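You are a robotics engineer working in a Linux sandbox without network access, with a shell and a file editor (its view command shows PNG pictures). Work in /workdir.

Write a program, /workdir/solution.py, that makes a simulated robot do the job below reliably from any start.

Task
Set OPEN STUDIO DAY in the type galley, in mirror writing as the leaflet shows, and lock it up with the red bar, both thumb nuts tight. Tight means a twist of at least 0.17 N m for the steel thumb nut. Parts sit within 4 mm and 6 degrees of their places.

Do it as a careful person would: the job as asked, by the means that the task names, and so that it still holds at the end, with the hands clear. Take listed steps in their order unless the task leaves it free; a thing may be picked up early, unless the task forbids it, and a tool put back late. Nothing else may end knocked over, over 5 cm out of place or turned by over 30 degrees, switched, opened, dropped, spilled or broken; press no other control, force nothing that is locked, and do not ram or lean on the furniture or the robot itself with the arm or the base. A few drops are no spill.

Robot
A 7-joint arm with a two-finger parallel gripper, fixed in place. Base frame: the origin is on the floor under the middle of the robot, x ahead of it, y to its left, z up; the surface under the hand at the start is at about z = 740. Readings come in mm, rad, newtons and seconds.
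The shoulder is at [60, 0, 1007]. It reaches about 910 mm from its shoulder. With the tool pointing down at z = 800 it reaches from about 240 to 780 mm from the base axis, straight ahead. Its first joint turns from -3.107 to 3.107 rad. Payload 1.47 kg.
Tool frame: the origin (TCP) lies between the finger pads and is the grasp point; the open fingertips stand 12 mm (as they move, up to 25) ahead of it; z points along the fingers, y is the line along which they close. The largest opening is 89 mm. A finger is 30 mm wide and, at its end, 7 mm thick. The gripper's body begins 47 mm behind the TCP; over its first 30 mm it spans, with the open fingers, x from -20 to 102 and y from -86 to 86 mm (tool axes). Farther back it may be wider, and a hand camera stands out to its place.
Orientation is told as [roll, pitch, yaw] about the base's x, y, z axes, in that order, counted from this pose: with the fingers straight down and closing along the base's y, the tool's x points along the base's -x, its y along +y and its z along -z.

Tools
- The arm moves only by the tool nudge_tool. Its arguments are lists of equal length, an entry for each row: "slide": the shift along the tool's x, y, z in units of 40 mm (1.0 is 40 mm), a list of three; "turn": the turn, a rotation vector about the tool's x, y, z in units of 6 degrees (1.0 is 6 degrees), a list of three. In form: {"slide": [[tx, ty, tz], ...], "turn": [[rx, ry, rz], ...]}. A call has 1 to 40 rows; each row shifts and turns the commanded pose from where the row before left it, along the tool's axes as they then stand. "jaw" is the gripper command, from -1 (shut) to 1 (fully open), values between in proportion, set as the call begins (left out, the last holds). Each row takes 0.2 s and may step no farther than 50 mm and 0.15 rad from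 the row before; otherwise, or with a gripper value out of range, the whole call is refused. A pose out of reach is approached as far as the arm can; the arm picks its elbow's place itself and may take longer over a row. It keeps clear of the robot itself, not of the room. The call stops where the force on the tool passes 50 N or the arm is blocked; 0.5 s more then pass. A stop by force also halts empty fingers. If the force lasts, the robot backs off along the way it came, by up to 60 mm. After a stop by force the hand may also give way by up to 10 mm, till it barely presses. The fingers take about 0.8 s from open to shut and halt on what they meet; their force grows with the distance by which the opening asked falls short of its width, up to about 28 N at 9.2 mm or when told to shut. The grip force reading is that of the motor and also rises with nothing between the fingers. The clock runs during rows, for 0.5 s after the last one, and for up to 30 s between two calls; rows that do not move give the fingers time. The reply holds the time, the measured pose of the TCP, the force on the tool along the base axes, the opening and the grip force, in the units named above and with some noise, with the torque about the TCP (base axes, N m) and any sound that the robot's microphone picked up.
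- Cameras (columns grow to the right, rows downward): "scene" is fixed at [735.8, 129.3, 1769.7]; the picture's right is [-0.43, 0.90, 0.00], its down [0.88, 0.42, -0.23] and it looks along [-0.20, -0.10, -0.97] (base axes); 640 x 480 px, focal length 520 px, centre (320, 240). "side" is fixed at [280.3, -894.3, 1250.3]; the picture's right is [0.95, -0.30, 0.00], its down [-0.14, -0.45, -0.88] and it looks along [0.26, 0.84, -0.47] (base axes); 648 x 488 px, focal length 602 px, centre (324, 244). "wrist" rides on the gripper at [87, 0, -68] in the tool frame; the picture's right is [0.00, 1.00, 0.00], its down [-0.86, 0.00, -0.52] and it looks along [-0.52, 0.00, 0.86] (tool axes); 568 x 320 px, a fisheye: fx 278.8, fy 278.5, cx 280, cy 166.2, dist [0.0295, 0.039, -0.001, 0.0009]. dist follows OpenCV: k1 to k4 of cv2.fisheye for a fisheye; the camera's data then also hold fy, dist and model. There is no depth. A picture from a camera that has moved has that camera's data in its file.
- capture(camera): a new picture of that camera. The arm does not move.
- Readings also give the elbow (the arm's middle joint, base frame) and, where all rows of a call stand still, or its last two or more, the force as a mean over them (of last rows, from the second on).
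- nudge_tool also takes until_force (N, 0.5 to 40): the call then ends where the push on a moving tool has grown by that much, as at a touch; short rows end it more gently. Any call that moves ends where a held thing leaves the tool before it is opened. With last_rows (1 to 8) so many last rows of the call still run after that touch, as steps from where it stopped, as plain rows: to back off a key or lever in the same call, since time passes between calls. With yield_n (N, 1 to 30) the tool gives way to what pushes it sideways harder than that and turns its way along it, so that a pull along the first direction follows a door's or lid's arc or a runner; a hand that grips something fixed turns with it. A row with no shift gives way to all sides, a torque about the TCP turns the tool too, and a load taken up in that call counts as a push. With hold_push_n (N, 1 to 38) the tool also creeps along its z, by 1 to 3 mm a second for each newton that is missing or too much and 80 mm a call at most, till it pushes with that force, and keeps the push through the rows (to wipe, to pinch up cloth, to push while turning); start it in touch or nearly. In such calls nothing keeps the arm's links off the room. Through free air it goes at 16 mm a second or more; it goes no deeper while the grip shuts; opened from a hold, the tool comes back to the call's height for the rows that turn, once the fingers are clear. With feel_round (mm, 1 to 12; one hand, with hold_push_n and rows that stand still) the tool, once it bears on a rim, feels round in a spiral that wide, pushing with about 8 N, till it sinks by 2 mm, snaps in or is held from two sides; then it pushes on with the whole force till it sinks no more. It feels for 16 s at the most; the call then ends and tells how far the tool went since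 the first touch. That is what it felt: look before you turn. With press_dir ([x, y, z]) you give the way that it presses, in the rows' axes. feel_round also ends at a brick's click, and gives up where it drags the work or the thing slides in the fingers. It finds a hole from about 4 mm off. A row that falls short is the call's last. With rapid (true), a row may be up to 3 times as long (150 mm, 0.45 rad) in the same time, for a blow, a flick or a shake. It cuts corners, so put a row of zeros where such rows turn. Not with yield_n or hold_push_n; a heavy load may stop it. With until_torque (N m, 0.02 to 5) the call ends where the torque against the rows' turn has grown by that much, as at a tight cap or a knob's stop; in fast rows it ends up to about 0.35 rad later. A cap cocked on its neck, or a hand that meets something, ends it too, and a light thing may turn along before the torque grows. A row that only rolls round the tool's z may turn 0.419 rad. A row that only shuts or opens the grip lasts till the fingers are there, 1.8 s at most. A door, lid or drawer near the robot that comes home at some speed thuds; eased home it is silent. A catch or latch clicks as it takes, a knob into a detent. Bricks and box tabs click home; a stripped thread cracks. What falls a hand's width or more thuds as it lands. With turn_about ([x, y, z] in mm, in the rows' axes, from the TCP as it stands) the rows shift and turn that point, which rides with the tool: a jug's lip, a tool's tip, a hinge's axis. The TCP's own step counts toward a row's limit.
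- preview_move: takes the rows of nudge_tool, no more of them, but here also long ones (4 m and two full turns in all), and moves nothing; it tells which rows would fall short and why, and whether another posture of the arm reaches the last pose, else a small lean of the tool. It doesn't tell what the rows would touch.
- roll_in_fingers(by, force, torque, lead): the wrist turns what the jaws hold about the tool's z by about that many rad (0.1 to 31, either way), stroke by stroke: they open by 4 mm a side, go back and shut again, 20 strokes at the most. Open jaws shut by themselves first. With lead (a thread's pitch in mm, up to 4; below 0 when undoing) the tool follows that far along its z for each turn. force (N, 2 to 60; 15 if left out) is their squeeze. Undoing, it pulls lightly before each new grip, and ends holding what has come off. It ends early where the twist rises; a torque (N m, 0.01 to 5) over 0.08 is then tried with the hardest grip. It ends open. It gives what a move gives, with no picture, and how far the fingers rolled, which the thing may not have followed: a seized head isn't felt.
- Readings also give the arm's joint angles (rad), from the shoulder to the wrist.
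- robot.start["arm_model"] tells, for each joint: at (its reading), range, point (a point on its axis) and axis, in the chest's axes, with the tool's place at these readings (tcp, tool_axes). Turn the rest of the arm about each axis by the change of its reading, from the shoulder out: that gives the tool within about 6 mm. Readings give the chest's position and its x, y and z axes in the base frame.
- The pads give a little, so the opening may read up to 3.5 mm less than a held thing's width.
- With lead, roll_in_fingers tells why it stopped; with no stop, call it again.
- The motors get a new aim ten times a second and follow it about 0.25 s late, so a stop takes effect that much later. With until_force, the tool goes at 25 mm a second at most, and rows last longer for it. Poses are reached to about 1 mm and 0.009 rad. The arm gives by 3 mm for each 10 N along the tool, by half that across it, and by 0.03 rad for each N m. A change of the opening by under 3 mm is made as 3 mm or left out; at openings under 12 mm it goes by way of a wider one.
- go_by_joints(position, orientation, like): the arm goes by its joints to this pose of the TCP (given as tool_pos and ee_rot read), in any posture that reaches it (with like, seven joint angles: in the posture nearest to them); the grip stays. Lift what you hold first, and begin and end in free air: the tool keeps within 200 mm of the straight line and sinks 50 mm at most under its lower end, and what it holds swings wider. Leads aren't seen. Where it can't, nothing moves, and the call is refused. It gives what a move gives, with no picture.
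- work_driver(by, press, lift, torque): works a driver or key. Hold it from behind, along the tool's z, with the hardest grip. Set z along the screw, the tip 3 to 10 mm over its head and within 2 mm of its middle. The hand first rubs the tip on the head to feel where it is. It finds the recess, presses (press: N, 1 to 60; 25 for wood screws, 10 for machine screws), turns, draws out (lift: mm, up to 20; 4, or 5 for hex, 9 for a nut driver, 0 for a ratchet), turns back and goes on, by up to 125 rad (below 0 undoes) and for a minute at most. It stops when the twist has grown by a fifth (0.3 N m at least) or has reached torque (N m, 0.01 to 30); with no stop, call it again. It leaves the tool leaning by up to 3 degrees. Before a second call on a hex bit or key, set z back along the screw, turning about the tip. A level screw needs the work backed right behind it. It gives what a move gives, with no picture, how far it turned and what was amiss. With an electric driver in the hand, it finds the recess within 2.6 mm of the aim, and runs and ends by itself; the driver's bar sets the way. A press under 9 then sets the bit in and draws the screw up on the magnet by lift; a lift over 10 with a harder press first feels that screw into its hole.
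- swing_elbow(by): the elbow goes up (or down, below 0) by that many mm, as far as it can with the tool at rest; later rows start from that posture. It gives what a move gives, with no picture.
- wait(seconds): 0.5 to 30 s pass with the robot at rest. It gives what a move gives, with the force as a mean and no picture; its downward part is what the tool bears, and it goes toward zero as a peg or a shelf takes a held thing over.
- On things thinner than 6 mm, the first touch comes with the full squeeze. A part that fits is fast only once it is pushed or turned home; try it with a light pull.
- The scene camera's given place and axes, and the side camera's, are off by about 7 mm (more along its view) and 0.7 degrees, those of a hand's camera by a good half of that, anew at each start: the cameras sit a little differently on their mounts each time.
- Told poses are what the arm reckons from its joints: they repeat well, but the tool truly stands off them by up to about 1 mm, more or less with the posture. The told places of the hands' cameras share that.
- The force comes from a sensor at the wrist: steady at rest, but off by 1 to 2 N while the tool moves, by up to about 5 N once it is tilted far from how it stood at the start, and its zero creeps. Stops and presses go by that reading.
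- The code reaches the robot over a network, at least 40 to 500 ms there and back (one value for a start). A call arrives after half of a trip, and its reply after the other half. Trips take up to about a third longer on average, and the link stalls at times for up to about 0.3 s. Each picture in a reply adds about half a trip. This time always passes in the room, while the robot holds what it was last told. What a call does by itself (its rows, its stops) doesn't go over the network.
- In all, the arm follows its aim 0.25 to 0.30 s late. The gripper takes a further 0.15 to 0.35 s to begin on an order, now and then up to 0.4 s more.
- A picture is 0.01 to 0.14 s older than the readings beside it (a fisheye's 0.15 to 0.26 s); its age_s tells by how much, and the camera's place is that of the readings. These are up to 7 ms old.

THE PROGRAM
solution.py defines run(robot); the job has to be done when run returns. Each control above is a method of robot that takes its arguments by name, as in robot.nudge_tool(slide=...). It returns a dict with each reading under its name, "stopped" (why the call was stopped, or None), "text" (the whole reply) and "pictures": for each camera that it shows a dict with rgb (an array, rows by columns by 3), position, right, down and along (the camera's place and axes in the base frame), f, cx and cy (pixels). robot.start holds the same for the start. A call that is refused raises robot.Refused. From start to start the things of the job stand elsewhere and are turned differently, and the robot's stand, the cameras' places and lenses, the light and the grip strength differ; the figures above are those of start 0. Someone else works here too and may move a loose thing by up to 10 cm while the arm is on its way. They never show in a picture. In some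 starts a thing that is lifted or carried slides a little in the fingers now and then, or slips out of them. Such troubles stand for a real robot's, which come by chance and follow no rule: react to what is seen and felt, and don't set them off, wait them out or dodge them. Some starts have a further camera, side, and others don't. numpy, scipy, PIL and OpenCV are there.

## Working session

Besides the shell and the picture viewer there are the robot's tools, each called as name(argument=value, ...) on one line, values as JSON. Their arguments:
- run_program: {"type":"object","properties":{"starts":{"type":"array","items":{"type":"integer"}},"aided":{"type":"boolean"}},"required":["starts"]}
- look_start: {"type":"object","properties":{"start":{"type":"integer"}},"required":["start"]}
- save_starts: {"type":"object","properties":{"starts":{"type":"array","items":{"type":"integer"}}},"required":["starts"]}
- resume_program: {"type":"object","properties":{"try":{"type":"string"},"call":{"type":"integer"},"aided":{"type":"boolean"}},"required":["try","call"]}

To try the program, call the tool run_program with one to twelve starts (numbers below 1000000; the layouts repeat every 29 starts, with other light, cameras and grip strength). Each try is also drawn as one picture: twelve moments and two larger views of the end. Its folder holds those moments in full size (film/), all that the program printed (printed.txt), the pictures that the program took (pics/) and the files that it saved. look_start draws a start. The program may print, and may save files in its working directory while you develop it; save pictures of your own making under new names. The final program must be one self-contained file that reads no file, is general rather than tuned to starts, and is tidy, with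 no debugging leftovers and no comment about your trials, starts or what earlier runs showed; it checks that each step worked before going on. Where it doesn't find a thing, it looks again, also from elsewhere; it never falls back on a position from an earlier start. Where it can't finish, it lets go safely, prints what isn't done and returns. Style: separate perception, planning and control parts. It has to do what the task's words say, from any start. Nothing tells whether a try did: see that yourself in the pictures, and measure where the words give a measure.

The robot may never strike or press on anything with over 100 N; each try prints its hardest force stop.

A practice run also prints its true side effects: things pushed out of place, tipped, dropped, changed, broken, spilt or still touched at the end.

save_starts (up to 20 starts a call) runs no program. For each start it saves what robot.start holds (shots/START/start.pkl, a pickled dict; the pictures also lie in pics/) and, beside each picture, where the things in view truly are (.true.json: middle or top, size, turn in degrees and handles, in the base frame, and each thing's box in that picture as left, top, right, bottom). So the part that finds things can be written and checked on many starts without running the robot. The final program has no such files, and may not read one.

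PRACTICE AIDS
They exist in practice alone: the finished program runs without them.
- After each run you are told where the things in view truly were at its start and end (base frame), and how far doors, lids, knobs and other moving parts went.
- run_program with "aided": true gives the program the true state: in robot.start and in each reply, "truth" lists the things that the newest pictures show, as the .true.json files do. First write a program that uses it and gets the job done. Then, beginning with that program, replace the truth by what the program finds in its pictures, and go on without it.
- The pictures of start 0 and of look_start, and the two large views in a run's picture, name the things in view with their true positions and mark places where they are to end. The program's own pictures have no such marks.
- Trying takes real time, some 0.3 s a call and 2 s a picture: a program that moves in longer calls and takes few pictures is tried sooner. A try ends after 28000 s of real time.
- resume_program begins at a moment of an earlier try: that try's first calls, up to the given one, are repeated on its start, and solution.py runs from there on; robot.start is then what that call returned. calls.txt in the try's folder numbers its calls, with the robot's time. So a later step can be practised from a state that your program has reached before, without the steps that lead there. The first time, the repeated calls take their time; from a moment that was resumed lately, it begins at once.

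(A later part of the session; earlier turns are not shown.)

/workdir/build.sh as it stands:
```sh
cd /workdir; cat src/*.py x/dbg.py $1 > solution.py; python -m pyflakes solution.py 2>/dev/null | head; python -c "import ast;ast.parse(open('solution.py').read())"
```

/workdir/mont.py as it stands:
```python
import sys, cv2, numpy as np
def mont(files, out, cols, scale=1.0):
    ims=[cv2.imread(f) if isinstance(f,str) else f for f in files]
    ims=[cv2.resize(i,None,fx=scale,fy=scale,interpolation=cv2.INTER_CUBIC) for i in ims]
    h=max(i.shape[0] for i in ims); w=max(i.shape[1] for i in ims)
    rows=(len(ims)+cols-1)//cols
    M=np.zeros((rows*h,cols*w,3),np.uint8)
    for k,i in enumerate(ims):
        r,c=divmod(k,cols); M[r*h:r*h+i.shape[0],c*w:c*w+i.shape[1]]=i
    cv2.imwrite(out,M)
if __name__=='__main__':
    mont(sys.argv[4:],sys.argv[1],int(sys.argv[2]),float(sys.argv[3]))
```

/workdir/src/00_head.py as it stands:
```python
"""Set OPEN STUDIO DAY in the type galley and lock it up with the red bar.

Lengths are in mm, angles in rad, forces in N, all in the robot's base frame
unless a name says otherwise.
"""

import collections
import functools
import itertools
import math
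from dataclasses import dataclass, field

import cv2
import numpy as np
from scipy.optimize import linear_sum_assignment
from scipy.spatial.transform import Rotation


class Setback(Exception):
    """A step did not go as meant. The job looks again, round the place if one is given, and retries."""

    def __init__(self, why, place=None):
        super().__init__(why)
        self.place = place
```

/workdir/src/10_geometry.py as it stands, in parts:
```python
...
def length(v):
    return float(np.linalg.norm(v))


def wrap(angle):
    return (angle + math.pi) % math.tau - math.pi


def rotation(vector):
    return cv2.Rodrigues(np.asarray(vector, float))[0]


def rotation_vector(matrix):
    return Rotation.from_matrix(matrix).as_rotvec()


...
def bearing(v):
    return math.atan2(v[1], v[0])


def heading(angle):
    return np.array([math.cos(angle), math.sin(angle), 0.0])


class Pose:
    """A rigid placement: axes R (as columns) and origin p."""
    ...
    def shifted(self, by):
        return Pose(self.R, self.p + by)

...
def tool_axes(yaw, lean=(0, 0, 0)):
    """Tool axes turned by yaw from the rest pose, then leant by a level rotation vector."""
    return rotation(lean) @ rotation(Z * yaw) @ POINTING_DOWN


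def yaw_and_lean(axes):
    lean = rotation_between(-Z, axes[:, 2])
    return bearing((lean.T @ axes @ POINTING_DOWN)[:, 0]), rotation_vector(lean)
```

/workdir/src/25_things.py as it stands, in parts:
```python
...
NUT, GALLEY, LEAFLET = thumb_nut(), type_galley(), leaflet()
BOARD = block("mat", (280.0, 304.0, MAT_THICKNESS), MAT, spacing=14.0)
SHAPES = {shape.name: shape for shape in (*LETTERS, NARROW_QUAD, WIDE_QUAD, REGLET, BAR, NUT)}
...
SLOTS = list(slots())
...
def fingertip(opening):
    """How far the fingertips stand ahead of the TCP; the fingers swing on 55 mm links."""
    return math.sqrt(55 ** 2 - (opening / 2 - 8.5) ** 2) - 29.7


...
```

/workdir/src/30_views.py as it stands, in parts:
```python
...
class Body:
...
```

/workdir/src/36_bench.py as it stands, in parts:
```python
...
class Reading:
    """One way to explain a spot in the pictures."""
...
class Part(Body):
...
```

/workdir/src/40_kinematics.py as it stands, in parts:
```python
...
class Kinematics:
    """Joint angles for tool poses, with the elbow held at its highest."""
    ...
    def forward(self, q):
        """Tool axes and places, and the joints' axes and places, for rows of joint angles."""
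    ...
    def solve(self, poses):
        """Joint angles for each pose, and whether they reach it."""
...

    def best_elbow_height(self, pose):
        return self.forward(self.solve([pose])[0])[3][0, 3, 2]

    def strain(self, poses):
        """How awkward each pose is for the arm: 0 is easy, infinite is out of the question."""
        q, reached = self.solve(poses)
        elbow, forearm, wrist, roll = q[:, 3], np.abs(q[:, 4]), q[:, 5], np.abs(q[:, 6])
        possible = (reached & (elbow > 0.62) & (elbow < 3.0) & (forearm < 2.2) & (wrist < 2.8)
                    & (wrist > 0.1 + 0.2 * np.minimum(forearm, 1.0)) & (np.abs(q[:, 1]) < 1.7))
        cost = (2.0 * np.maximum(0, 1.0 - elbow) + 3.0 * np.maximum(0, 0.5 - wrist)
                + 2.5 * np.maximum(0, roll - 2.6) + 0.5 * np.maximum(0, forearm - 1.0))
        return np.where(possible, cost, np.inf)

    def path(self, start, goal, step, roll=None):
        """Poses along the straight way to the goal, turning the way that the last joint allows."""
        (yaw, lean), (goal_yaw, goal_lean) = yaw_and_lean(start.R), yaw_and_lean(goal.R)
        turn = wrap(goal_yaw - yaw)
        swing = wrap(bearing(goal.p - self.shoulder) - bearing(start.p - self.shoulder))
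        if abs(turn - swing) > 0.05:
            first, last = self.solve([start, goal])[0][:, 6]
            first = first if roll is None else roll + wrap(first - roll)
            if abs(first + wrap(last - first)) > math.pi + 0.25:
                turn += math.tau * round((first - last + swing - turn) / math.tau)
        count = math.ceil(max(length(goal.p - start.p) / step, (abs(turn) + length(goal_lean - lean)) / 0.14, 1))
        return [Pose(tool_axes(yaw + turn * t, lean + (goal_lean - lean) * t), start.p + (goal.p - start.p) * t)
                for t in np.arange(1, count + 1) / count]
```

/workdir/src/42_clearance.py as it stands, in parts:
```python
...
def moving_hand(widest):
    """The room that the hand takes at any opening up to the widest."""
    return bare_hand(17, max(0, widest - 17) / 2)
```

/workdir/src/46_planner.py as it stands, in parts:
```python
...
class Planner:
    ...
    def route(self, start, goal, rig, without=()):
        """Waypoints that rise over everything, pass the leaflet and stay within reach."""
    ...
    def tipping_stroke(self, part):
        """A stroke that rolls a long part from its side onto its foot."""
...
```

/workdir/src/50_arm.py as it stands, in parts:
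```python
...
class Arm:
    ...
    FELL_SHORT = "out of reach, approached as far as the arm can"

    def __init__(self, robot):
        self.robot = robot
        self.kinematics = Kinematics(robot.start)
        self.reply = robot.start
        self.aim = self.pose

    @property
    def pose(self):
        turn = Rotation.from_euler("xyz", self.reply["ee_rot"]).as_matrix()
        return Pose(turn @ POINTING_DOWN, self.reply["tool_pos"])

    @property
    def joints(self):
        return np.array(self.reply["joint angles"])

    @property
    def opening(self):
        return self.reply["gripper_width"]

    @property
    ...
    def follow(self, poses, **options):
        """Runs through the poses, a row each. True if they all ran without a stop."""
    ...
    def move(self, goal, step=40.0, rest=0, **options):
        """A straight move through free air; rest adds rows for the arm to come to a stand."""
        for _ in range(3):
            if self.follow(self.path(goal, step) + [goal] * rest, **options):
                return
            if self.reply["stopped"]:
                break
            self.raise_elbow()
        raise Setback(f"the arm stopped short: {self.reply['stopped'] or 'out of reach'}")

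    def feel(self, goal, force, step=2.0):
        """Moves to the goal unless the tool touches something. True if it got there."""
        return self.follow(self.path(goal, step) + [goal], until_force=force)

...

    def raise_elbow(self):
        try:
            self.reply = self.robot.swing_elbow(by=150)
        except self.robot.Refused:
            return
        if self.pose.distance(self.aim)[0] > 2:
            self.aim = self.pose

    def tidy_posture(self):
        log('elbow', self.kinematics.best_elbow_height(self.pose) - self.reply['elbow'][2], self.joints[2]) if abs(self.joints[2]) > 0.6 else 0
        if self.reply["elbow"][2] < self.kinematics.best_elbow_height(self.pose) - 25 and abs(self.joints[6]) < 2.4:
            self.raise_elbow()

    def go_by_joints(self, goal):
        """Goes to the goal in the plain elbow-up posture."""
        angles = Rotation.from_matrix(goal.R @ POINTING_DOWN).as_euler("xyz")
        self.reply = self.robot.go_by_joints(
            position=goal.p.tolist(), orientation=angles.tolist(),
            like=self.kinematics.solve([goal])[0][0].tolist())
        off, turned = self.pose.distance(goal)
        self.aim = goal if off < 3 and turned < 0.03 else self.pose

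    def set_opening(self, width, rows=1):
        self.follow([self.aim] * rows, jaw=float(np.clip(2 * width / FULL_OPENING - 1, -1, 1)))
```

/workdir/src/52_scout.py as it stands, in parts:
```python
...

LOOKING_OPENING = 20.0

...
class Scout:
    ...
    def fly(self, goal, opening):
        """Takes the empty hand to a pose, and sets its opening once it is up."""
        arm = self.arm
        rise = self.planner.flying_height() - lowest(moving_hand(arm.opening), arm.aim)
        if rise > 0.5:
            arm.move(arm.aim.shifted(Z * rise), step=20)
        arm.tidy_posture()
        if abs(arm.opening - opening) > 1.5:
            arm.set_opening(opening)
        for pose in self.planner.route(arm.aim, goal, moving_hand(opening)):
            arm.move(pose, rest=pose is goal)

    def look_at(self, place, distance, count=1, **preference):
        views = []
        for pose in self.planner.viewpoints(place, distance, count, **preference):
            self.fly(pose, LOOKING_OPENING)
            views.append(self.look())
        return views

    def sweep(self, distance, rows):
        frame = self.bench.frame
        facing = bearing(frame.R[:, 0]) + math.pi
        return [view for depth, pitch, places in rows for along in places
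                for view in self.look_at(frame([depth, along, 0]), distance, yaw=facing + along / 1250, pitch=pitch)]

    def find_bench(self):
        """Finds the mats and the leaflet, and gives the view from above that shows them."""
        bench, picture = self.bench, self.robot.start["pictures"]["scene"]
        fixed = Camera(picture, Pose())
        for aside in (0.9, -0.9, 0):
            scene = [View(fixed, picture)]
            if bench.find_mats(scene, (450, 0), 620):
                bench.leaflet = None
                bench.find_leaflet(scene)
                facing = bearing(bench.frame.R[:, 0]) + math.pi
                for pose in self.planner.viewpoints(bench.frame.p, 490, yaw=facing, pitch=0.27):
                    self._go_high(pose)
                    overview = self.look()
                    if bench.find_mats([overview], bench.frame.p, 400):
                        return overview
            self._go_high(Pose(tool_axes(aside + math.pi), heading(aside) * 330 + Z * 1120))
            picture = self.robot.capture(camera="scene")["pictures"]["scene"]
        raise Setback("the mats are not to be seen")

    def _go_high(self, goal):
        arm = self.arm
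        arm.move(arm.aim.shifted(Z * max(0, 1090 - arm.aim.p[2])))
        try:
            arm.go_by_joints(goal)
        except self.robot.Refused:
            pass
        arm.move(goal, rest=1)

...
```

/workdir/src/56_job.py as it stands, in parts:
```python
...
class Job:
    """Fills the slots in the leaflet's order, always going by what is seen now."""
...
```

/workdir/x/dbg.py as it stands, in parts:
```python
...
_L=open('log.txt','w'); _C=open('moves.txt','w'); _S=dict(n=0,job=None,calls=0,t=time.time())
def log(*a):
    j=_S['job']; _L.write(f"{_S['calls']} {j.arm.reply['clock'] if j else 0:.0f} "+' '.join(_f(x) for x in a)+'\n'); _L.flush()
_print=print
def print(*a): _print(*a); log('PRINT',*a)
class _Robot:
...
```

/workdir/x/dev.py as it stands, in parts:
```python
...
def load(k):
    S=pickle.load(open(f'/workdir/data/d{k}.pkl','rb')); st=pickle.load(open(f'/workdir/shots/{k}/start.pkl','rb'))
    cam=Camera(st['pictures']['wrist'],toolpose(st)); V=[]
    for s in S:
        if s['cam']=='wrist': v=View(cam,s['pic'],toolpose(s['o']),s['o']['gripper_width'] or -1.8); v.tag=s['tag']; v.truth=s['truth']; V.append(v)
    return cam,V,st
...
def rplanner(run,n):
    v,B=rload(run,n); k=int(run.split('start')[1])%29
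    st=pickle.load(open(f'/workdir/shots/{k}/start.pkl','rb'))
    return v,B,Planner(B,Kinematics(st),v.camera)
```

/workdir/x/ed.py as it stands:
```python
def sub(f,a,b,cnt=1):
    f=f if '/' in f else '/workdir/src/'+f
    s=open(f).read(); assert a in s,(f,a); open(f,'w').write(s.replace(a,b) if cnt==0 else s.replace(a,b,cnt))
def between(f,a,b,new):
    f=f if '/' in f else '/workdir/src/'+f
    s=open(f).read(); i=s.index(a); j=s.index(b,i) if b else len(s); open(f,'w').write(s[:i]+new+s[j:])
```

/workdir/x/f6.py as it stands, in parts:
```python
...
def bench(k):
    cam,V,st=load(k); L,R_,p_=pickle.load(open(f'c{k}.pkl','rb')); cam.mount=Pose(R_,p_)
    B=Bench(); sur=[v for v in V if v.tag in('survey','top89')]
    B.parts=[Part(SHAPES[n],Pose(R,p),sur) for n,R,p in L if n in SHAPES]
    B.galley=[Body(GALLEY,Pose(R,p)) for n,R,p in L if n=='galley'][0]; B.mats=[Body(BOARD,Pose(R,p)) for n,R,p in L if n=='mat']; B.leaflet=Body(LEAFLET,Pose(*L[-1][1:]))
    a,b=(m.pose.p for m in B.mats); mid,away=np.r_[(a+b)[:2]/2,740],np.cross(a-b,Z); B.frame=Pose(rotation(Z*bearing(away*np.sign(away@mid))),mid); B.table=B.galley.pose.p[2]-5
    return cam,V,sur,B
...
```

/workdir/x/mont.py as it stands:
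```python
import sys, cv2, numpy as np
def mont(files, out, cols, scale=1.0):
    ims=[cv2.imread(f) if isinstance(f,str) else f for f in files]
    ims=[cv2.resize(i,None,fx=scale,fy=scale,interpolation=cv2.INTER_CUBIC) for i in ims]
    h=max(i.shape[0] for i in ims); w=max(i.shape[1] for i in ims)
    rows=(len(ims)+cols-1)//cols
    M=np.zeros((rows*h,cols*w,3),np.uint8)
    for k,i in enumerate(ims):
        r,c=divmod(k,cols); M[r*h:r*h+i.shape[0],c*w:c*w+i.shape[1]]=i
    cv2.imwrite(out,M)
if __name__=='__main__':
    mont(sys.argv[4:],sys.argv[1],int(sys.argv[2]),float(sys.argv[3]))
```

```bash
cd /workdir && grep -v ' view ' runs/016_start21/log.txt | sed -n '/slot 17/,$p' | grep -v 'confirm [A-Z] \|confirm reglet\|quad' | cut -c1-170 | head -90
```

```text
540 976 == slot 17 red bar [470.05 -259.49 756.20] 2.90
543 982 confirm red bar True 0.83 142.00 0.73 4042.31 (0.41 0.001)
546 988 gripped red bar 20.00 20.00 [-0.190 0.28 -0.170] [-35.95 -0.50 -22.80]
550 994 held red bar 0.67 slid 0.69 74.00 [-0.045 -0.000 0.88] [0.000 0.006 -0.001]
550 994 galley 0.84 142.50 [0.35 0.37] 0.002
550 994 room -0.72
550 994 PRINT Setback: the red bar has slid too far in the fingers.
554 999 held red bar 0.62 slid 0.70 76.00 [-0.050 -0.000 2.58] [0.000 0.038 -0.000]
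565 1018 galley 0.71 592.50 [-0.20 0.110] 0.000
565 1018 confirm nut True 0.87 78.00 0.012 649.86 (0.24 0.038)
565 1018 == slot 17 red bar [483.09 -265.79 756.20] 2.90
568 1024 confirm red bar True 0.83 142.00 0.74 4042.34 (0.62 0.001)
571 1030 gripped red bar 20.00 20.00 [-0.26 0.22 -0.160] [-36.37 -0.70 -25.40]
575 1035 held red bar 0.71 slid 0.72 76.00 [0.109 0.000 0.51] [0.000 0.004 -0.000]
575 1035 galley 0.81 146.00 [-0.21 -0.27] 0.002
575 1035 room 1.67
577 1038   settle [0.67 0.77 -3.12] [-0.001 0.023 0.002] 0.79
579 1040   settle [0.27 0.170 -0.42] [-0.002 0.000 0.002] 0.43
580 1043 thread 10.50 [0.38 0.003 10.50] None
585 1052 elbow 1.78 0.97
587 1057 galley 0.79 318.00 [-0.142 0.20] 0.002
587 1057 confirm red bar True 0.59 166.00 0.81 6701.44 (0.130 0.011)
587 1057 == slot 18 nut [471.92 381.35 759.20] 0.84
587 1057 elbow 224.26 1.72
591 1063 confirm nut True 0.80 68.00 0.093 577.43 (0.25 0.25)
594 1069 gripped nut 24.80 24.80 [-0.41 0.37 -0.25] [0.070 -0.44 28.30]
598 1078 held nut 0.70 slid 0.71 65.00 [-0.045 -0.000 0.108] [-0.000 0.008 0.000]
598 1078 galley 0.66 184.50 [-0.079 0.46] 0.001
598 1078 room 10.29
600 1080   settle [1.33 0.62 -3.75] [0.001 0.014 0.007] 1.19
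602 1083   settle [-0.073 -0.084 -0.045] [-0.003 0.005 -0.001] 0.28
603 1084 nut down 20.14 [0.188 -0.50 6.44] [-0.32 -0.162 28.35] TOUCH
605 1093 elbow 98.53 1.86
606 1093 KEY out of reach, approached as far as the arm can row 1
608 1100 galley 0.70 198.50 [-0.026 0.36] 0.001
608 1100 confirm nut True 0.81 69.00 0.30 107.84 (0.56 0.004)
610 1112 rolled 6.00 2 None [94.82 -74.46 57.95] 0.89 37.60
613 1124 rolled 9.01 2 None [96.50 -73.88 56.35] 0.87 37.60
616 1136 rolled 12.01 2 None [96.49 -73.78 55.05] 0.87 37.60
619 1149 rolled 15.01 2 None [96.50 -73.88 55.65] 0.87 38.10
622 1161 rolled 18.01 2 None [96.39 -73.68 54.45] 0.86 37.60
625 1173 rolled 21.01 2 None [97.00 -73.85 54.85] 0.86 37.60
628 1185 rolled 24.02 2 None [96.70 -73.87 53.35] 0.86 38.10
631 1197 rolled 27.02 2 None [96.00 -74.00 53.55] 0.86 38.10
634 1209 rolled 30.02 2 None [97.09 -73.75 53.25] 0.86 37.60
637 1221 rolled 33.02 2 None [96.79 -73.76 51.65] 0.86 37.60
640 1233 rolled 36.02 2 None [96.01 -74.10 52.05] 0.87 38.10
643 1236 STOP roll_in_fingers the twist at the wrist rose to the torque asked for  
643 1252 rolled 37.87 3 the twist at the wrist rose to the torque asked for [95.49 -73.82 51.55] -1.01 37.60
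644 1254 == slot 19 nut [569.81 -409.63 759.20] 0.85
644 1254 elbow 76.53 1.93
645 1254 KEY out of reach, approached as far as the arm can row 1
647 1257 KEY out of reach, approached as far as the arm can row 13 (row 13: joint 1 at its end (1 is at the shoulder); short by 16
648 1261 KEY out of reach, approached as far as the arm can row 1
649 1262 KEY out of reach, approached as far as the arm can row 1 (row 1: joint 1 at its end (1 is at the shoulder); short by 15.0
650 1262 KEY out of reach, approached as far as the arm can row 1
651 1263 KEY out of reach, approached as far as the arm can row 1 (row 1: joint 1 at its end (1 is at the shoulder); short by 16.0
652 1264 KEY out of reach, approached as far as the arm can row 1
652 1265 PRINT Setback: the arm stopped short: out of reach.
652 1265 == slot 19 nut [569.81 -409.63 759.20] 0.85
652 1265 elbow 134.60 1.59
653 1265 KEY out of reach, approached as far as the arm can row 1
654 1266 KEY out of reach, approached as far as the arm can row 1 (row 1: joint 1 at its end (1 is at the shoulder); short by 16.0
655 1267 KEY out of reach, approached as far as the arm can row 1
656 1268 KEY out of reach, approached as far as the arm can row 1 (row 1: joint 1 at its end (1 is at the shoulder); short by 15.0
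657 1269 KEY out of reach, approached as far as the arm can row 1
658 1270 KEY out of reach, approached as far as the arm can row 1 (row 1: joint 1 at its end (1 is at the shoulder); short by 15.0
659 1270 KEY out of reach, approached as far as the arm can row 1
659 1272 PRINT Setback: the arm stopped short: out of reach.
659 1272 == slot 19 nut [569.81 -409.63 759.20] 0.85
659 1272 elbow 133.70 1.59
660 1272 KEY out of reach, approached as far as the arm can row 1
661 1273 KEY out of reach, approached as far as the arm can row 1 (row 1: joint 1 at its end (1 is at the shoulder); short by 15.0
662 1273 KEY out of reach, approached as far as the arm can row 1
663 1274 KEY out of reach, approached as far as the arm can row 1 (row 1: joint 1 at its end (1 is at the shoulder); short by 15.0
664 1275 KEY out of reach, approached as far as the arm can row 1
665 1276 KEY out of reach, approached as far as the arm can row 1 (row 1: joint 1 at its end (1 is at the shoulder); short by 15.0
666 1277 KEY out of reach, approached as far as the arm can row 1
666 1278 PRINT Setback: the arm stopped short: out of reach.
666 1278 == slot 19 nut [569.81 -409.63 759.20] 0.85
666 1278 elbow 135.22 1.59
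667 1278 KEY out of reach, approached as far as the arm can row 1
668 1279 KEY out of reach, approached as far as the arm can row 1 (row 1: joint 1 at its end (1 is at the shoulder); short by 15.0
669 1280 KEY out of reach, approached as far as the arm can row 1
670 1281 KEY out of reach, approached as far as the arm can row 1 (row 1: joint 1 at its end (1 is at the shoulder); short by 14.0
671 1282 KEY out of reach, approached as far as the arm can row 1
672 1282 KEY out of reach, approached as far as the arm can row 1 (row 1: joint 1 at its end (1 is at the shoulder); short by 15.0
673 1283 KEY out of reach, approached as far as the arm can row 1
673 1284 PRINT Setback: the arm stopped short: out of reach.
673 1284 == slot 19 nut [569.81 -409.63 759.20] 0.85
```

```bash
cd /workdir && cat > x/mv.sh <<'E'
# run first last : compact joints listing
awk -v a=$2 -v b=$3 '$1>=a && $1<=b' /workdir/runs/$1/moves.txt | sed -E 's/ R[0-9]+//; s/ t\[[^]]*\]//; s/(\.[0-9])[0-9]*0 /\1 /g' | cut -c1-${4:-210}
E
awk '$1>=540 && $1<=650' runs/016_start21/moves.txt | sed -E 's/ R[0-9]+//; s/ g\[[^]]*\]//; s/ r\[[^]]*\]//; s/ f\[[^]]*\]//; s/ t\[[^]]*\]//' | awk 'NR<=4 || ($1>=580 && $1<=612) || $1>=643' | cut -c1-130; python - <<'E'
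import pickle
st=pickle.load(open('/workdir/shots/21/start.pkl','rb')); print(st['arm_model']['range'])
E
for s in 0 20 26 28; do echo $s; grep -h 'elbow\|KEY' runs/016_start$s/log.txt | cut -c1-60 | awk '$3=="KEY" || $4>25' | awk '{printf "%s:%s:%s:%s ",$1,$3,$4,$5}'; echo; done
```

```text
541 978 nudge [508.00 -42.80 876.30] w38.1 j[-0.63 -0.072 0.46 2.48 0.69 0.54 -1.42] n1 
542 982 nudge [468.90 -296.70 821.60] w38.1 j[-0.70 0.31 0.068 2.10 -0.014 0.72 0.95] n20 
544 984 nudge [469.70 -295.50 808.70] w38.1 j[-0.69 0.34 0.066 2.10 -0.017 0.69 0.95] n2 
545 986 nudge [469.90 -295.20 779.00] w38.1 j[-0.69 0.40 0.059 2.11 -0.021 0.62 0.96] n11 
580 1043 nudge [628.90 -45.80 789.30] w20.0 j[-0.36 0.58 0.31 1.80 -0.23 0.79 1.69] n10 
581 1044 nudge [629.00 -45.80 789.40] w25.6 j[-0.36 0.58 0.31 1.80 -0.23 0.79 1.69] n1 
582 1046 nudge [628.70 -45.90 831.50] w25.6 j[-0.37 0.51 0.33 1.78 -0.195 0.88 1.67] n6 
583 1047 nudge [628.70 -45.90 831.40] w19.5 j[-0.37 0.51 0.33 1.78 -0.195 0.88 1.67] n1 
584 1052 nudge [507.90 -41.90 878.10] w19.5 j[-1.14 -0.119 0.97 2.48 0.78 0.58 -1.48] n21 
586 1057 nudge [517.70 100.50 834.40] w19.5 j[-1.29 -1.45 1.72 2.16 0.67 0.92 1.31] n23 
588 1060 swing [517.70 100.40 834.50] w19.5 j[-1.44 -0.90 1.92 2.20 -0.082 0.76 1.85] n0 
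589 1061 nudge [517.70 100.40 834.50] w42.4 j[-1.44 -0.90 1.92 2.20 -0.079 0.76 1.85] n1 
590 1063 nudge [471.30 381.70 829.70] w42.4 j[-1.68 -0.63 2.31 1.82 0.56 0.93 1.92] n10 
592 1065 nudge [472.40 381.10 817.40] w42.4 j[-1.65 -0.68 2.27 1.83 0.63 0.92 2.12] n2 
593 1067 nudge [472.20 380.90 787.50] w42.4 j[-1.68 -0.72 2.33 1.84 0.67 0.86 2.10] n11 
594 1069 nudge [472.20 381.00 787.70] w24.8 j[-1.68 -0.72 2.33 1.84 0.67 0.86 2.10] n1 
595 1071 nudge [471.30 381.80 828.20] w24.8 j[-1.63 -0.66 2.25 1.82 0.62 0.94 2.13] n4 
596 1077 nudge [633.90 84.00 829.60] w24.8 j[-2.51 -0.59 2.57 1.75 0.38 0.90 -1.74] n25 
597 1078 nudge [633.80 84.60 817.00] w24.8 j[-2.51 -0.61 2.58 1.76 0.40 0.87 -1.74] n3 
599 1079 nudge [633.80 84.40 816.00] w24.8 j[-2.51 -0.61 2.57 1.76 0.39 0.87 -1.74] n1 
600 1080 nudge [633.20 84.50 811.30] w24.8 j[-2.50 -0.62 2.58 1.76 0.40 0.87 -1.74] n4 
601 1081 nudge [634.60 85.50 813.30] w24.8 j[-2.51 -0.63 2.58 1.74 0.40 0.89 -1.75] n1 
602 1083 nudge [634.60 85.20 807.60] w24.8 j[-2.51 -0.64 2.58 1.74 0.40 0.88 -1.75] n4 
603 1084 nudge [634.90 85.20 804.70] w24.8 j[-2.52 -0.64 2.58 1.74 0.41 0.87 -1.76] n6 ['stopped in row 4']
604 1092 roll_ [635.10 85.00 804.40] w38.1 j[-2.08 -1.09 1.88 1.68 1.09 1.23 0.89] n0 
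605 1093 nudge [634.30 85.50 822.80] w38.1 j[-2.07 -1.07 1.86 1.67 1.07 1.26 0.90] n1 
606 1095 swing [635.20 85.00 823.80] w38.1 j[-2.70 -0.56 2.80 1.74 0.21 0.87 1.37] n0 
607 1100 nudge [634.10 84.90 834.00] w38.1 j[-2.51 -0.59 2.56 1.73 0.39 0.94 -1.75] n23 
609 1103 nudge [634.40 85.40 804.30] w38.1 j[-2.51 -0.65 2.57 1.74 0.43 0.88 -1.77] n12 
610 1112 roll_ [634.70 84.50 804.30] w37.6 j[-2.09 -1.10 1.88 1.67 1.10 1.25 0.89] n0 
611 1114 nudge [634.50 84.70 803.70] w37.6 j[-2.27 -0.80 2.24 1.71 0.73 1.00 -1.94] n8 
612 1115 nudge [633.70 84.30 802.80] w37.6 j[-2.27 -0.80 2.24 1.71 0.73 1.00 -1.94] n2 
643 1252 roll_ [634.10 85.20 797.90] w37.6 j[-2.13 -1.01 1.99 1.68 1.00 1.16 -1.01] n0 
644 1254 nudge [634.20 85.10 839.80] w37.6 j[-2.11 -0.96 1.93 1.67 0.95 1.23 -0.99] n6 
645 1256 swing [634.30 85.30 840.20] w37.6 j[-2.82 -0.52 2.94 1.73 0.120 0.91 -0.52] n0 
646 1257 nudge [634.30 85.10 840.10] w42.4 j[-2.82 -0.52 2.94 1.73 0.124 0.91 -0.52] n1 
647 1261 nudge [571.10 -394.20 828.30] w42.4 j[-3.06 -1.44 1.56 1.28 1.44 1.62 -2.01] n14 
648 1262 swing [571.50 -393.20 829.00] w42.4 j[-3.06 -1.41 1.59 1.29 1.41 1.60 -2.01] n0 
649 1262 nudge [571.40 -393.30 829.00] w42.4 j[-3.06 -1.41 1.59 1.29 1.41 1.60 -2.01] n2 
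650 1263 swing [571.30 -394.00 829.00] w42.4 j[-3.06 -1.41 1.59 1.28 1.41 1.60 -2.01] n0 
[[-3.05433, 3.05433], [-2.02458, 2.05949], [-3.05433, 3.05433], [-0.05236, 3.15905], [-3.05433, 3.05433], [-1.65806, 3.10669], [-3.05433, 3.05433]]
0
183:elbow:29.62:1.51 184:KEY:out:of 186:elbow:29.61:1.33 187:KEY:out:of 319:KEY:out:of 320:KEY:out:of 328:elbow:131.65:-1.40 329:KEY:out:of 334:elbow:37.27:-0.99 335:KEY:out:of 396:KEY:out:of 397:KEY:out:of 418:elbow:89.37:1.30 419:KEY:out:of 567:KEY:out:of 568:KEY:out:of 575:elbow:168.60:1.55 581:elbow:76.91:1.60 582:KEY:out:of 634:elbow:29.64:1.09 635:KEY:out:of 733:elbow:31.08:-1.13 734:KEY:out:of 835:elbow:34.82:-1.11 836:KEY:out:of 890:elbow:26.13:-1.05 891:KEY:out:of 
20
295:KEY:out:of 440:KEY:out:of 651:elbow:31.42:-0.81 652:KEY:out:of 
26
133:KEY:out:of 134:KEY:out:of 148:elbow:48.83:-0.95 151:elbow:156.10:-1.72 174:elbow:96.87:-1.79 175:KEY:out:of 244:elbow:40.69:-1.95 245:KEY:out:of 266:elbow:54.35:-1.34 267:KEY:out:of 494:elbow:48.80:-1.09 495:KEY:out:of 561:elbow:42.04:-1.51 562:KEY:out:of 609:elbow:49.81:-1.57 610:KEY:out:of 612:elbow:62.00:-1.50 613:KEY:out:of 636:elbow:36.35:-1.50 637:KEY:out:of 
28
222:KEY:out:of 223:KEY:out:of 230:KEY:out:of 231:KEY:out:of 239:elbow:112.12:1.47 240:KEY:out:of 258:elbow:55.00:1.33 259:KEY:out:of 741:elbow:28.75:-0.89 742:KEY:out:of 
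```

```bash
cd /workdir && cat > x/mv.sh <<'E'
# run first last : compact listing
awk -v a=$2 -v b=$3 '$1>=a && $1<=b' /workdir/runs/$1/moves.txt | sed -E 's/ R[0-9]+//; s/ t\[[^]]*\]//' | sed -E "s/ (${4:-g})\[[^]]*\]//g" | sed -E 's/(\.[0-9])0+\b/\1/g'
E
for a in "0 319" "0 396" "20 295" "20 440" "28 222" "26 133"; do set -- $a; grep "^$2 .*KEY" runs/016_start$1/log.txt | cut -c55-200; bash x/mv.sh 016_start$1 $(($2-1)) $(($2+2)) 'g|f|r'; done; grep -h go_by runs/016_start0/moves.txt | cut -c1-100
```

```text
 can row 9 (row 9: joint 7 at its end (1 is at the shoulder); short by 6.0 
318 668 nudge [707.1 -424.6 819.2] w40.0 j[-0.35 1.17 -0.62 0.86 0.88 1.0 2.29] n4 
319 671 nudge [631.1 -343.4 820.1] w40.0 j[0.21 1.43 -1.54 1.35 1.54 1.5 3.06] n27 
320 672 swing [631.9 -342.2 819.9] w40.0 j[0.21 1.43 -1.54 1.35 1.54 1.5 3.06] n0 
321 679 nudge [466.3 -164.8 818.8] w40.0 j[0.81 1.14 -1.45 1.94 0.89 1.5 -1.0] n34 
 can row 14 (row 14: joint 7 at its end (1 is at the shoulder); short by 9.
395 827 nudge [616.2 -30.3 825.9] w30.1 j[-0.34 0.47 0.32 1.86 -0.21 0.84 -1.54] n1 
396 831 nudge [574.7 -205.9 823.2] w30.1 j[-1.42 1.39 1.59 1.77 -1.4 1.55 -3.05] n24 
397 832 swing [574.8 -206.2 823.4] w30.1 j[-1.42 1.37 1.58 1.77 -1.38 1.53 -3.06] n0 
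398 841 nudge [543.6 -337.0 823.9] w30.1 j[-1.48 1.03 1.22 1.63 -1.02 1.24 1.54] n37 
 can row 1
294 677 nudge [532.9 14.4 819.0] w40.0 j[-0.51 0.27 0.54 2.22 -0.171 0.7 -1.4] n3 
295 678 swing [533.0 14.3 819.1] w40.0 j[-0.51 0.27 0.54 2.22 -0.171 0.7 -1.4] n0 
296 679 nudge [533.2 14.5 810.3] w40.0 j[-0.5 0.29 0.53 2.22 -0.188 0.68 -1.39] n2 
m can row 1
439 1005 nudge [478.1 -65.6 822.0] w37.5 j[-0.41 0.093 0.24 2.4 0.024 0.65 -1.74] n12 
440 1007 swing [478.4 -65.5 821.8] w37.5 j[-0.41 0.093 0.24 2.4 0.024 0.65 -1.74] n0 
441 1008 nudge [477.0 -64.0 830.4] w37.5 j[-0.4 0.066 0.24 2.4 0.003 0.68 -1.7] n1 
442 1010 nudge [477.7 -64.8 817.6] w37.5 j[-0.4 0.099 0.24 2.41 -0.009 0.64 -1.69] n3 
 can row 15 (row 15: joint 7 at its end (1 is at the shoulder); short by 7.
221 430 nudge [517.5 -97.1 823.3] w58.0 j[0.79 0.41 -1.03 2.21 0.52 0.79 0.93] n1 
222 434 nudge [537.1 172.9 827.3] w58.0 j[1.5 1.56 -1.74 1.96 1.51 1.72 3.06] n22 
223 435 swing [537.2 172.7 827.3] w58.0 j[1.5 1.56 -1.74 1.96 1.51 1.72 3.06] n0 
224 443 nudge [551.4 289.1 828.6] w58.0 j[1.52 1.42 -1.62 1.69 1.42 1.6 -2.04] n40 
 can row 13 (row 13: joint 7 at its end (1 is at the shoulder); short by 2.
132 282 nudge [502.2 274.6 852.2] w58.1 j[0.54 0.162 0.019 2.34 -0.040 0.29 2.56] n1 
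133 286 nudge [513.8 283.7 838.4] w58.1 j[1.67 1.77 -1.88 1.87 1.6 1.81 3.06] n30 
134 287 swing [514.4 283.3 838.1] w58.1 j[1.7 1.63 -1.78 1.87 1.49 1.68 3.06] n0 
135 296 nudge [534.6 297.8 819.1] w58.1 j[1.29 1.38 -1.41 1.12 0.88 1.8 -1.01] n37 
2 5 R5 go_by [542.50 -90.00 1139.00] g r[0.000 0.27 -3.12] f[0.30 0.30 -0.20] t[-0.040 0.030 -0.010]
```

```bash
cd /workdir && bash x/mv.sh 016_start19 153 159 'g|j'; grep -v ' view ' runs/016_start24/log.txt | sed -n '/slot 5/,$p' | grep 'rearr\|gripped' | cut -c1-160 | head -6;  bash x/mv.sh 016_start24 153 158 'g|j'; cat > x/a6.py <<'E'
exec(open('/workdir/x/dev.py').read())
v,B,P=rplanner('016_start19',34)
r=min((p for p in B.parts if p.name=='reglet'),key=lambda p:length(p.pose.p-[477,172,755]))
print(r.pose.p,r.pose.R)
s=P.tipping_stroke(r)
for p in s.poses: print(p.p, p([0,0,fingertip(40)]),p.R[:,0])
E
python x/a6.py
```

```text
153 304 nudge [477.3 142.4 842.3] r[0.005 0.0 -1.54] f[0.1 0.1 0.5] w40.0 n1 
154 309 nudge [476.7 201.0 814.4] r[0.0 0.001 1.59] f[0.1 0.0 0.7] w40.0 n23 
155 310 nudge [476.5 200.3 811.5] r[0.0 0.002 1.59] f[0.0 0.1 0.5] w40.0 n2 
156 313 nudge [477.1 200.6 783.9] r[0.0 0.002 1.59] f[0.1 0.1 0.7] w40.0 n11 
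157 317 nudge [477.2 175.6 791.4] r[0.0 0.0 1.59] f[-0.1 0.2 0.4] w40.0 n14 
158 319 nudge [476.7 176.0 833.8] r[-0.002 0.0 1.59] f[-0.3 0.1 0.3] w40.0 n6 
159 320 nudge [476.7 176.0 833.6] r[0.0 0.0 1.59] f[-0.1 0.2 0.4] w20.0 n1 
122 226 == rearrange reglet [410.97 88.09 745.99] 1 True
129 238 gripped reglet 15.90 15.50 [-0.36 0.010 0.42] [1.88 -23.71 0.141]
150 274 == rearrange reglet [561.87 254.18 754.99] 1 True
169 320 == rearrange reglet [564.64 251.50 754.99] 1 True
189 367 == rearrange reglet [567.49 248.41 754.99] 1 True
208 407 == rearrange reglet [569.29 246.77 754.99] 1 True
153 284 nudge [545.1 272.1 811.2] r[0.002 -0.005 -0.79] f[-0.6 -0.2 0.2] w39.9 n2 
154 287 nudge [545.5 272.1 783.2] r[0.002 -0.005 -0.79] f[-0.4 -0.4 0.5] w39.9 n11 
155 291 nudge [562.3 255.0 791.3] r[0.002 -0.005 -0.79] f[-0.4 -0.1 0.0] w39.9 n14 
156 293 nudge [561.8 255.3 833.8] r[0.002 -0.007 -0.79] f[-0.5 -0.1 0.3] w39.9 n6 
157 294 nudge [561.8 255.3 833.7] r[0.002 -0.007 -0.79] f[-0.5 -0.2 0.3] w20.1 n1 
158 298 nudge [528.5 236.6 895.4] r[0.007 0.25 -2.68] f[-0.4 -0.4 0.3] w20.1 n17 
[ 450.71 -285.82  757.01] [[-0.02 -1.   -0.  ]
 [ 1.   -0.02  0.  ]
 [-0.   -0.    1.  ]]
[ 424.97 -286.46  785.84] [ 424.97 -286.46  761.76] [-1.   -0.02  0.  ]
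[ 428.97 -286.36  785.84] [ 428.97 -286.36  761.76] [-1.   -0.02  0.  ]
[ 430.04 -286.33  786.83] [ 430.04 -286.33  762.75] [-1.   -0.02  0.  ]
[ 431.2  -286.3   787.73] [ 431.2  -286.3   763.65] [-1.   -0.02  0.  ]
[ 432.43 -286.27  788.53] [ 432.43 -286.27  764.45] [-1.   -0.02  0.  ]
[ 433.72 -286.24  789.23] [ 433.72 -286.24  765.15] [-1.   -0.02  0.  ]
[ 435.06 -286.21  789.82] [ 435.06 -286.21  765.73] [-1.   -0.02  0.  ]
[ 436.45 -286.17  790.29] [ 436.45 -286.17  766.21] [-1.   -0.02  0.  ]
[ 437.87 -286.14  790.65] [ 437.87 -286.14  766.56] [-1.   -0.02  0.  ]
[ 439.32 -286.1   790.89] [ 439.32 -286.1   766.8 ] [-1.   -0.02  0.  ]
[ 440.78 -286.06  791.  ] [ 440.78 -286.06  766.92] [-1.   -0.02  0.  ]
[ 442.25 -286.03  791.  ] [ 442.25 -286.03  766.92] [-1.   -0.02  0.  ]
[ 443.71 -285.99  790.87] [ 443.71 -285.99  766.79] [-1.   -0.02  0.  ]
[ 445.15 -285.95  790.63] [ 445.15 -285.95  766.54] [-1.   -0.02  0.  ]
[ 446.57 -285.92  790.26] [ 446.57 -285.92  766.18] [-1.   -0.02  0.  ]
```

```bash
cd /workdir && ls -t x | head -50 | tr '\n' ' '; grep -l "resume\|robot.start" x/*.py | tr '\n' ' '; sed -n '150,154p' runs/016_start19/calls.txt | cut -c1-200; grep -n '^15[0-2] ' runs/016_start19/log.txt | cut -c1-100; python - <<'E'
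import pickle
d=pickle.load(open('/workdir/runs/016_start19/v036.pkl','rb')); print([t for t in d['truth'] if 'reglet' in t['name']], d['state']['calls'])
E
```

```text
a6.py mv.sh a5.py dev.py a4.py a3.py a2.py a1.py o2.txt c28.pkl o1.txt c19.pkl c26.pkl c4.pkl c24.pkl c2.pkl c21.pkl c1.pkl c20.pkl c0.pkl dbg.py r1.py z1.py p1.py g1.pkl g1.py g3.py g2.py f8.py t4.py f7.py f6.py f5.py f4.py f3.pkl f3.py f2.pkl f2.py f1.py all.sh t2.py t3.py t1.py ed.py q.py m3b.pkl m3b.py m3.py m5.py m4.pkl x/arm0.py x/base.py x/e2.py x/e3.py 150 294.3 s capture
151 300.5 s nudge_tool
152 300.8 s capture
153 303.8 s nudge_tool
154 309.2 s nudge_tool
117:150 294 view 36
118:152 300 view 37
119:152 300 == slot 5 reglet [477.22 173.09 755.51] None
120:152 300 == rearrange reglet [477.22 173.09 755.51] 1 True
[{'name': 'wood reglet', 'centre': [477.0, 173.0, 755.0], 'size': [158.0, 13.0, 16.0], 'yaw': 1.0, 'tilt': 90, 'foot_top_z': [749.0, 762.0]}, {'name': 'wood reglet', 'centre': [451.0, -286.0, 757.0], 'size': [158.0, 13.0, 16.0], 'yaw': -89.0, 'tilt': 0, 'foot_top_z': [749.0, 765.0]}] 150
```

```bash
cd /workdir && python - <<'E'
import sys; sys.path.insert(0,'x')
from ed import *
between('40_kinematics.py','''            if abs(first + wrap(last - first))''','''        count = math''','''            last = first + swing - turn + wrap(last - first - swing + turn)
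            if abs(last) > math.pi + 0.1:
                turn += math.copysign(math.tau, last)
''')
sub('40_kinematics.py','''    def best_elbow_height(self, pose):
        return self.forward(self.solve([pose])[0])[3][0, 3, 2]

''','')
sub('40_kinematics.py','''(np.abs(q[:, 1]) < 1.7))''','''(np.abs(q[:, 1]) < 1.7) & (roll < 3.0))''')
between('50_arm.py','''    def raise_elbow''','''    def go_by_joints''','''    @property
    def twisted(self):
        """Whether the elbow has wandered far from the posture that the plans assume."""
        return abs(self.joints[Kinematics.ELBOW_SWING]) > 0.85

''')
sub('50_arm.py','''                break
            self.raise_elbow()
''','''                break
''')
between('52_scout.py','''        arm.tidy_posture()''','''    def look_at''','''        if abs(arm.opening - opening) > 1.5:
            arm.set_opening(opening)
        if not arm.twisted:
            self._pass(goal)
        if arm.twisted:
            log("untwist", arm.joints)
            place = self.bench.frame([-110, 0, 210])
            with contextlib.suppress(Setback):
                self._pass(Pose(tool_axes(yaw_and_lean(arm.aim.R)[0]), place))
            if length(arm.pose.p - place) < 150:
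                arm.go_by_joints(Pose(tool_axes(yaw_and_lean(goal.R)[0]), place))
            else:
                self._go_high(Pose(tool_axes(math.pi), np.r_[place[:2], HIGH_ABOVE]))
            self._pass(goal)

    def _pass(self, goal):
        for pose in self.planner.route(self.arm.aim, goal, moving_hand(self.arm.opening)):
            self.arm.move(pose, rest=pose is goal)

''')
sub('52_scout.py','''LOOKING_OPENING = 20.0''','''LOOKING_OPENING, HIGH_ABOVE = 20.0, 1100.0''')
sub('52_scout.py','''heading(aside) * 330 + Z * 1120''','''heading(aside) * 330 + Z * HIGH_ABOVE''')
sub('52_scout.py','''max(0, 1090 - arm.aim.p[2])''','''max(0, HIGH_ABOVE - arm.aim.p[2])''')
sub('00_head.py','import functools','import contextlib\nimport functools')
E
cat > x/mkres.py <<'E'
# usage: mkres.py run view body.py  -> x/extra.py : restores the job's state and runs body(job)
import sys,pickle,base64,zlib,cv2,numpy as np
run,n,body=sys.argv[1],int(sys.argv[2]),sys.argv[3]
d=pickle.load(open(f'/workdir/runs/{run}/v{n:03d}.pkl','rb')); k=int(run.split('start')[1])%29
st=pickle.load(open(f'/workdir/shots/{k}/start.pkl','rb'))
pic=dict(d['pic']); pic['rgb']=None
blob=dict(state=d['state'],balance=d['balance'],pic=pic,start={q:st[q] for q in ('arm_model','chest axes','chest position')})
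open('/workdir/x/extra.py','w').write(f'''
import base64,zlib
_B=pickle.loads(zlib.decompress(base64.b64decode({base64.b64encode(zlib.compress(pickle.dumps(blob)))!r})))
def _restore(robot):
    r=_Robot(robot); r.start=dict(robot.start); r.start.update(_B['start'])
    pic=dict(_B['pic']); pic['rgb']=np.full((320,568,3),99,np.uint8); r.start['pictures']=dict(wrist=pic)
    j=Job(r); s=_B['state']; B=j.bench; cam=j.scout.camera; cam.balance=_B['balance']; cam.mount=Pose(*s['mount'])
    B.table=s['table']; B.frame=Pose(*s['frame']); B.mats=[Body(BOARD,Pose(R,p)) for _,R,p in s['mats']]
    B.galley=Body(GALLEY,Pose(*s['galley'][1:])); B.leaflet=Body(LEAFLET,Pose(*s['leaflet'][1:]))
    B.parts=[Part(SHAPES[nm],Pose(R,p),[],{{}},flat,None if k is None else SLOTS[k],inspected=True) for nm,R,p,flat,k in s['parts']]
    for p in B.parts: p.readings={{p.name:Reading(p,1000,0.7,True)}}
    return j
def truths(j,word): return [t for t in j.robot.last.get('truth') or [] if word in t['name']]
{open(body).read()}
def run(robot):
    try: body(_restore(robot))
    except Exception: log('CRASH'); _L.write(traceback.format_exc()); _L.flush(); _print(traceback.format_exc()[-600:])
    log('DONE real',time.time()-_S['t'],'cpu',time.process_time())
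''')
E
cat > x/b1.py <<'E'
def body(j):
    arm,B=j.arm,j.bench
    def where():
        j.scout.look_at(np.array([477,172,755.]),200,1)
        t=min(truths(j,'reglet'),key=lambda t:length(np.array(t['centre'])-[477,172,755])); _print('   ',t['centre'],t['yaw'],t['tilt'])
        return t
    t=where()
    for depth,pre,gain,opening,side in [(5,4,1.0,40,1),(5,4,1.0,40,-1),(6.5,4,1.4,40,1),(6.5,4,1.4,40,-1),(4,4,1.0,40,1),(4,4,1.0,40,-1),(8,4,1.3,40,1),(8,4,1.3,40,-1)]:
        c=np.array(t['centre'],float); high,broad=(12.5,15.5) if t['tilt']>45 else (15.5,12.5); c[2]=749+high/2
        way=side*heading(math.radians(t['yaw'])+math.pi/2); way*=np.sign(way[1])*-side*np.sign(side)*side
        pivot=c+way*(broad/2+pre)-Z*high/2; a=Z*(high-depth)-way*broad
        arc=[rotation(np.cross(Z,way)*turn)@a for turn in np.linspace(0,math.atan2(broad,high)+0.3,14)]
        tips=[pivot+a-(4+pre)*way,pivot+a-pre/2*way]+[pivot+q+Z*(q[2]-a[2])*(gain-1) for q in arc]
        R=tool_axes(bearing(way)); R2=tool_axes(bearing(way)+math.pi)
        R=min((R,R2),key=lambda R:abs(rotation_vector(R.T@arm.aim.R)[2]))
        poses=[Pose(R,tip-way*15+Z*fingertip(opening)) for tip in tips]
        j.scout.fly(poses[0].shifted(Z*28),opening); arm.feel(poses[0],4,3)
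        arm.follow(poses[1:],until_force=5); _print(depth,pre,gain,way,'from tilt',t['tilt'],arm.reply['stopped'])
        arm.move(arm.aim.shifted(Z*40),step=10)
        t=where()
E
python x/mkres.py 016_start19 36 x/b1.py && bash build.sh x/extra.py
```

```text
(no output)
```

resume_program(try="016_start19", call=151, aided=true)

```text
start 19: the program ran to its end; ended at 460 s after 74 calls; force stops 0; side effects: none; picture: runs/017_start19/film.png
truly, at the start (base frame, mm): type galley middle [517.0, -45.0, 753.0], turned -88.0 degrees; wood letter o sort middle [571.0, 114.0, 761.0], turned -153.0 degrees; wood letter p sort middle [597.0, 258.0, 761.0], turned 167.0 degrees; wood letter e sort middle [547.0, 197.0, 761.0], turned -127.0 degrees; wood letter n sort middle [504.0, 129.0, 761.0], turned -160.0 degrees; narrow spacing quad middle [355.0, -115.0, 748.0], turned 97.0 degrees; wood reglet middle [361.0, 88.0, 746.0], turned 3.0 degrees; wood letter s sort middle [462.0, 326.0, 761.0], turned 106.0 degrees; wood letter t sort middle [637.0, 148.0, 761.0], turned -54.0 degrees; wood letter u sort middle [500.0, 394.0, 756.0], turned 90.0 degrees; wood letter d sort middle [638.0, 352.0, 761.0], turned -23.0 degrees; wood letter i sort middle [756.0, -342.0, 752.0], turned -128.0 degrees; wood letter o sort middle [552.0, -215.0, 761.0], turned -39.0 degrees; wood reglet middle [451.0, -286.0, 757.0], turned -89.0 degrees; wood letter d sort middle [600.0, -291.0, 761.0], turned -86.0 degrees; wood letter a sort middle [343.0, 364.0, 761.0], turned 14.0 degrees
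truly, at the end (base frame, mm): type galley middle [517.0, -45.0, 753.0], turned -88.0 degrees; wood letter o sort middle [568.0, -108.0, 758.0], turned -88.0 degrees; wood letter p sort middle [568.0, -79.0, 758.0], turned -88.0 degrees; wood letter e sort middle [566.0, -53.0, 758.0], turned -88.0 degrees; wood letter n sort middle [566.0, -25.0, 758.0], turned -88.0 degrees; narrow spacing quad middle [559.0, 13.0, 754.0], turned 92.0 degrees; wood reglet middle [478.0, 175.0, 755.0], turned 1.0 degrees; wood letter s sort middle [462.0, 326.0, 761.0], turned 106.0 degrees; wood letter t sort middle [637.0, 148.0, 761.0], turned -54.0 degrees; wood letter u sort middle [500.0, 394.0, 756.0], turned 90.0 degrees; wood letter d sort middle [638.0, 352.0, 761.0], turned -23.0 degrees; wood letter i sort middle [756.0, -342.0, 752.0], turned -128.0 degrees; wood letter o sort middle [552.0, -215.0, 761.0], turned -39.0 degrees; wood reglet middle [451.0, -286.0, 757.0], turned -89.0 degrees; wood letter d sort middle [600.0, -291.0, 761.0], turned -86.0 degrees; wood letter a sort middle [343.0, 364.0, 761.0], turned 14.0 degrees
    [477.0, 173.0, 755.0] 1.0 90
5 4 1.0 [ 0.02 -1.   -0.  ] from tilt 90 None
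    [478.0, 165.0, 755.0] 1.0 90
5 4 1.0 [-0.02  1.    0.  ] from tilt 90 None
    [477.0, 173.0, 755.0] 1.0 90
6.5 4 1.4 [ 0.02 -1.   -0.  ] from tilt 90 None
    [477.0, 166.0, 755.0] 1.0 90
6.5 4 1.4 [-0.02  1.    0.  ] from tilt 90 None
    [477.0, 173.0, 755.0] 1.0 90
4 4 1.0 [ 0.02 -1.   -0.  ] from tilt 90 None
    [477.0, 165.0, 755.0] 1.0 90
4 4 1.0 [-0.02  1.    0.  ] from tilt 90 None
    [478.0, 174.0, 755.0] 1.0 90
8 4 1.3 [ 0.02 -1.   -0.  ] from tilt 90 None
    [478.0, 167.0, 755.0] 1.0 90
8 4 1.3 [-0.02  1.    0.  ] from tilt 90 None
    [478.0, 175.0, 755.0] 1.0 90
```

```bash
cd /workdir && cat > x/b1.py <<'E'
def body(j):
    arm,B=j.arm,j.bench
    def where(p=(477,172,755.)):
        j.scout.look_at(np.array(p),200,1)
        t=min(truths(j,'reglet'),key=lambda t:length(np.array(t['centre'])-p)); _print('   ',t['centre'],t['yaw'],t['tilt'])
        return t
    t=where()
    for depth,pre,gain,sg in [(3.5,3,1.0,-1),(4.5,3,1.3,1),(3,3,1.3,-1),(6,3,1.6,1)]:
        c=np.array(t['centre'],float); high,broad=(12.5,15.5) if t['tilt']>45 else (15.5,12.5); c[2]=749+high/2
        way=heading(math.radians(t['yaw'])+math.pi/2); way*=np.sign(way[1])*sg
        pivot=c+way*(broad/2+pre)-Z*high/2; a=Z*(high-depth)-way*broad
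        arc=[rotation(np.cross(Z,way)*turn)@a for turn in np.linspace(0,math.atan2(broad,high)+0.3,14)]
        tips=[pivot+a-(4+pre)*way,pivot+a-pre/2*way]+[pivot+q+Z*(q[2]-a[2])*(gain-1) for q in arc]
        R=tool_axes(bearing(way)+math.pi/2); R2=tool_axes(bearing(way)-math.pi/2)
        R=min((R,R2),key=lambda R:abs(rotation_vector(R.T@arm.aim.R)[2])); opening=44
        poses=[Pose(R,tip+way*opening/2+Z*fingertip(opening)) for tip in tips]
        j.scout.fly(poses[0].shifted(Z*28),opening); arm.feel(poses[0],4,3)
        arm.follow(poses[1:],until_force=5); _print('pad',depth,pre,gain,way,'from tilt',t['tilt'],arm.reply['stopped'])
        arm.move(arm.aim.shifted(Z*40),step=10)
        t=where()
    if t['tilt']<45: return
    mat=min(B.mats,key=lambda m:length(m.pose.p-t['centre']))
    k=int(np.argmax(np.abs(mat.pose.R[1,:2]))); way=mat.pose.R[:,k]*-np.sign(mat.pose.R[1,k])
    c=np.array(t['centre'],float); c[2]=749; dist=BOARD.high[k]-(c-mat.pose.p)@way; _print('edge',dist,way)
    R=tool_axes(bearing(way)); R2=tool_axes(bearing(way)+math.pi); R=min((R,R2),key=lambda R:abs(rotation_vector(R.T@arm.aim.R)[2]))
    at=lambda d: Pose(R,c+way*(d-7.75-15.5)+Z*(2.5+fingertip(60)))
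    j.scout.fly(at(-6).shifted(Z*28),60); arm.feel(at(-6),4,3); arm.feel(at(dist-6),4,3); arm.feel(at(dist+4),4,1)
    arm.move(arm.aim.shifted(Z*40),step=10); where(c+way*dist)
E
python x/mkres.py 016_start19 36 x/b1.py && bash build.sh x/extra.py
```

```text
(no output)
```

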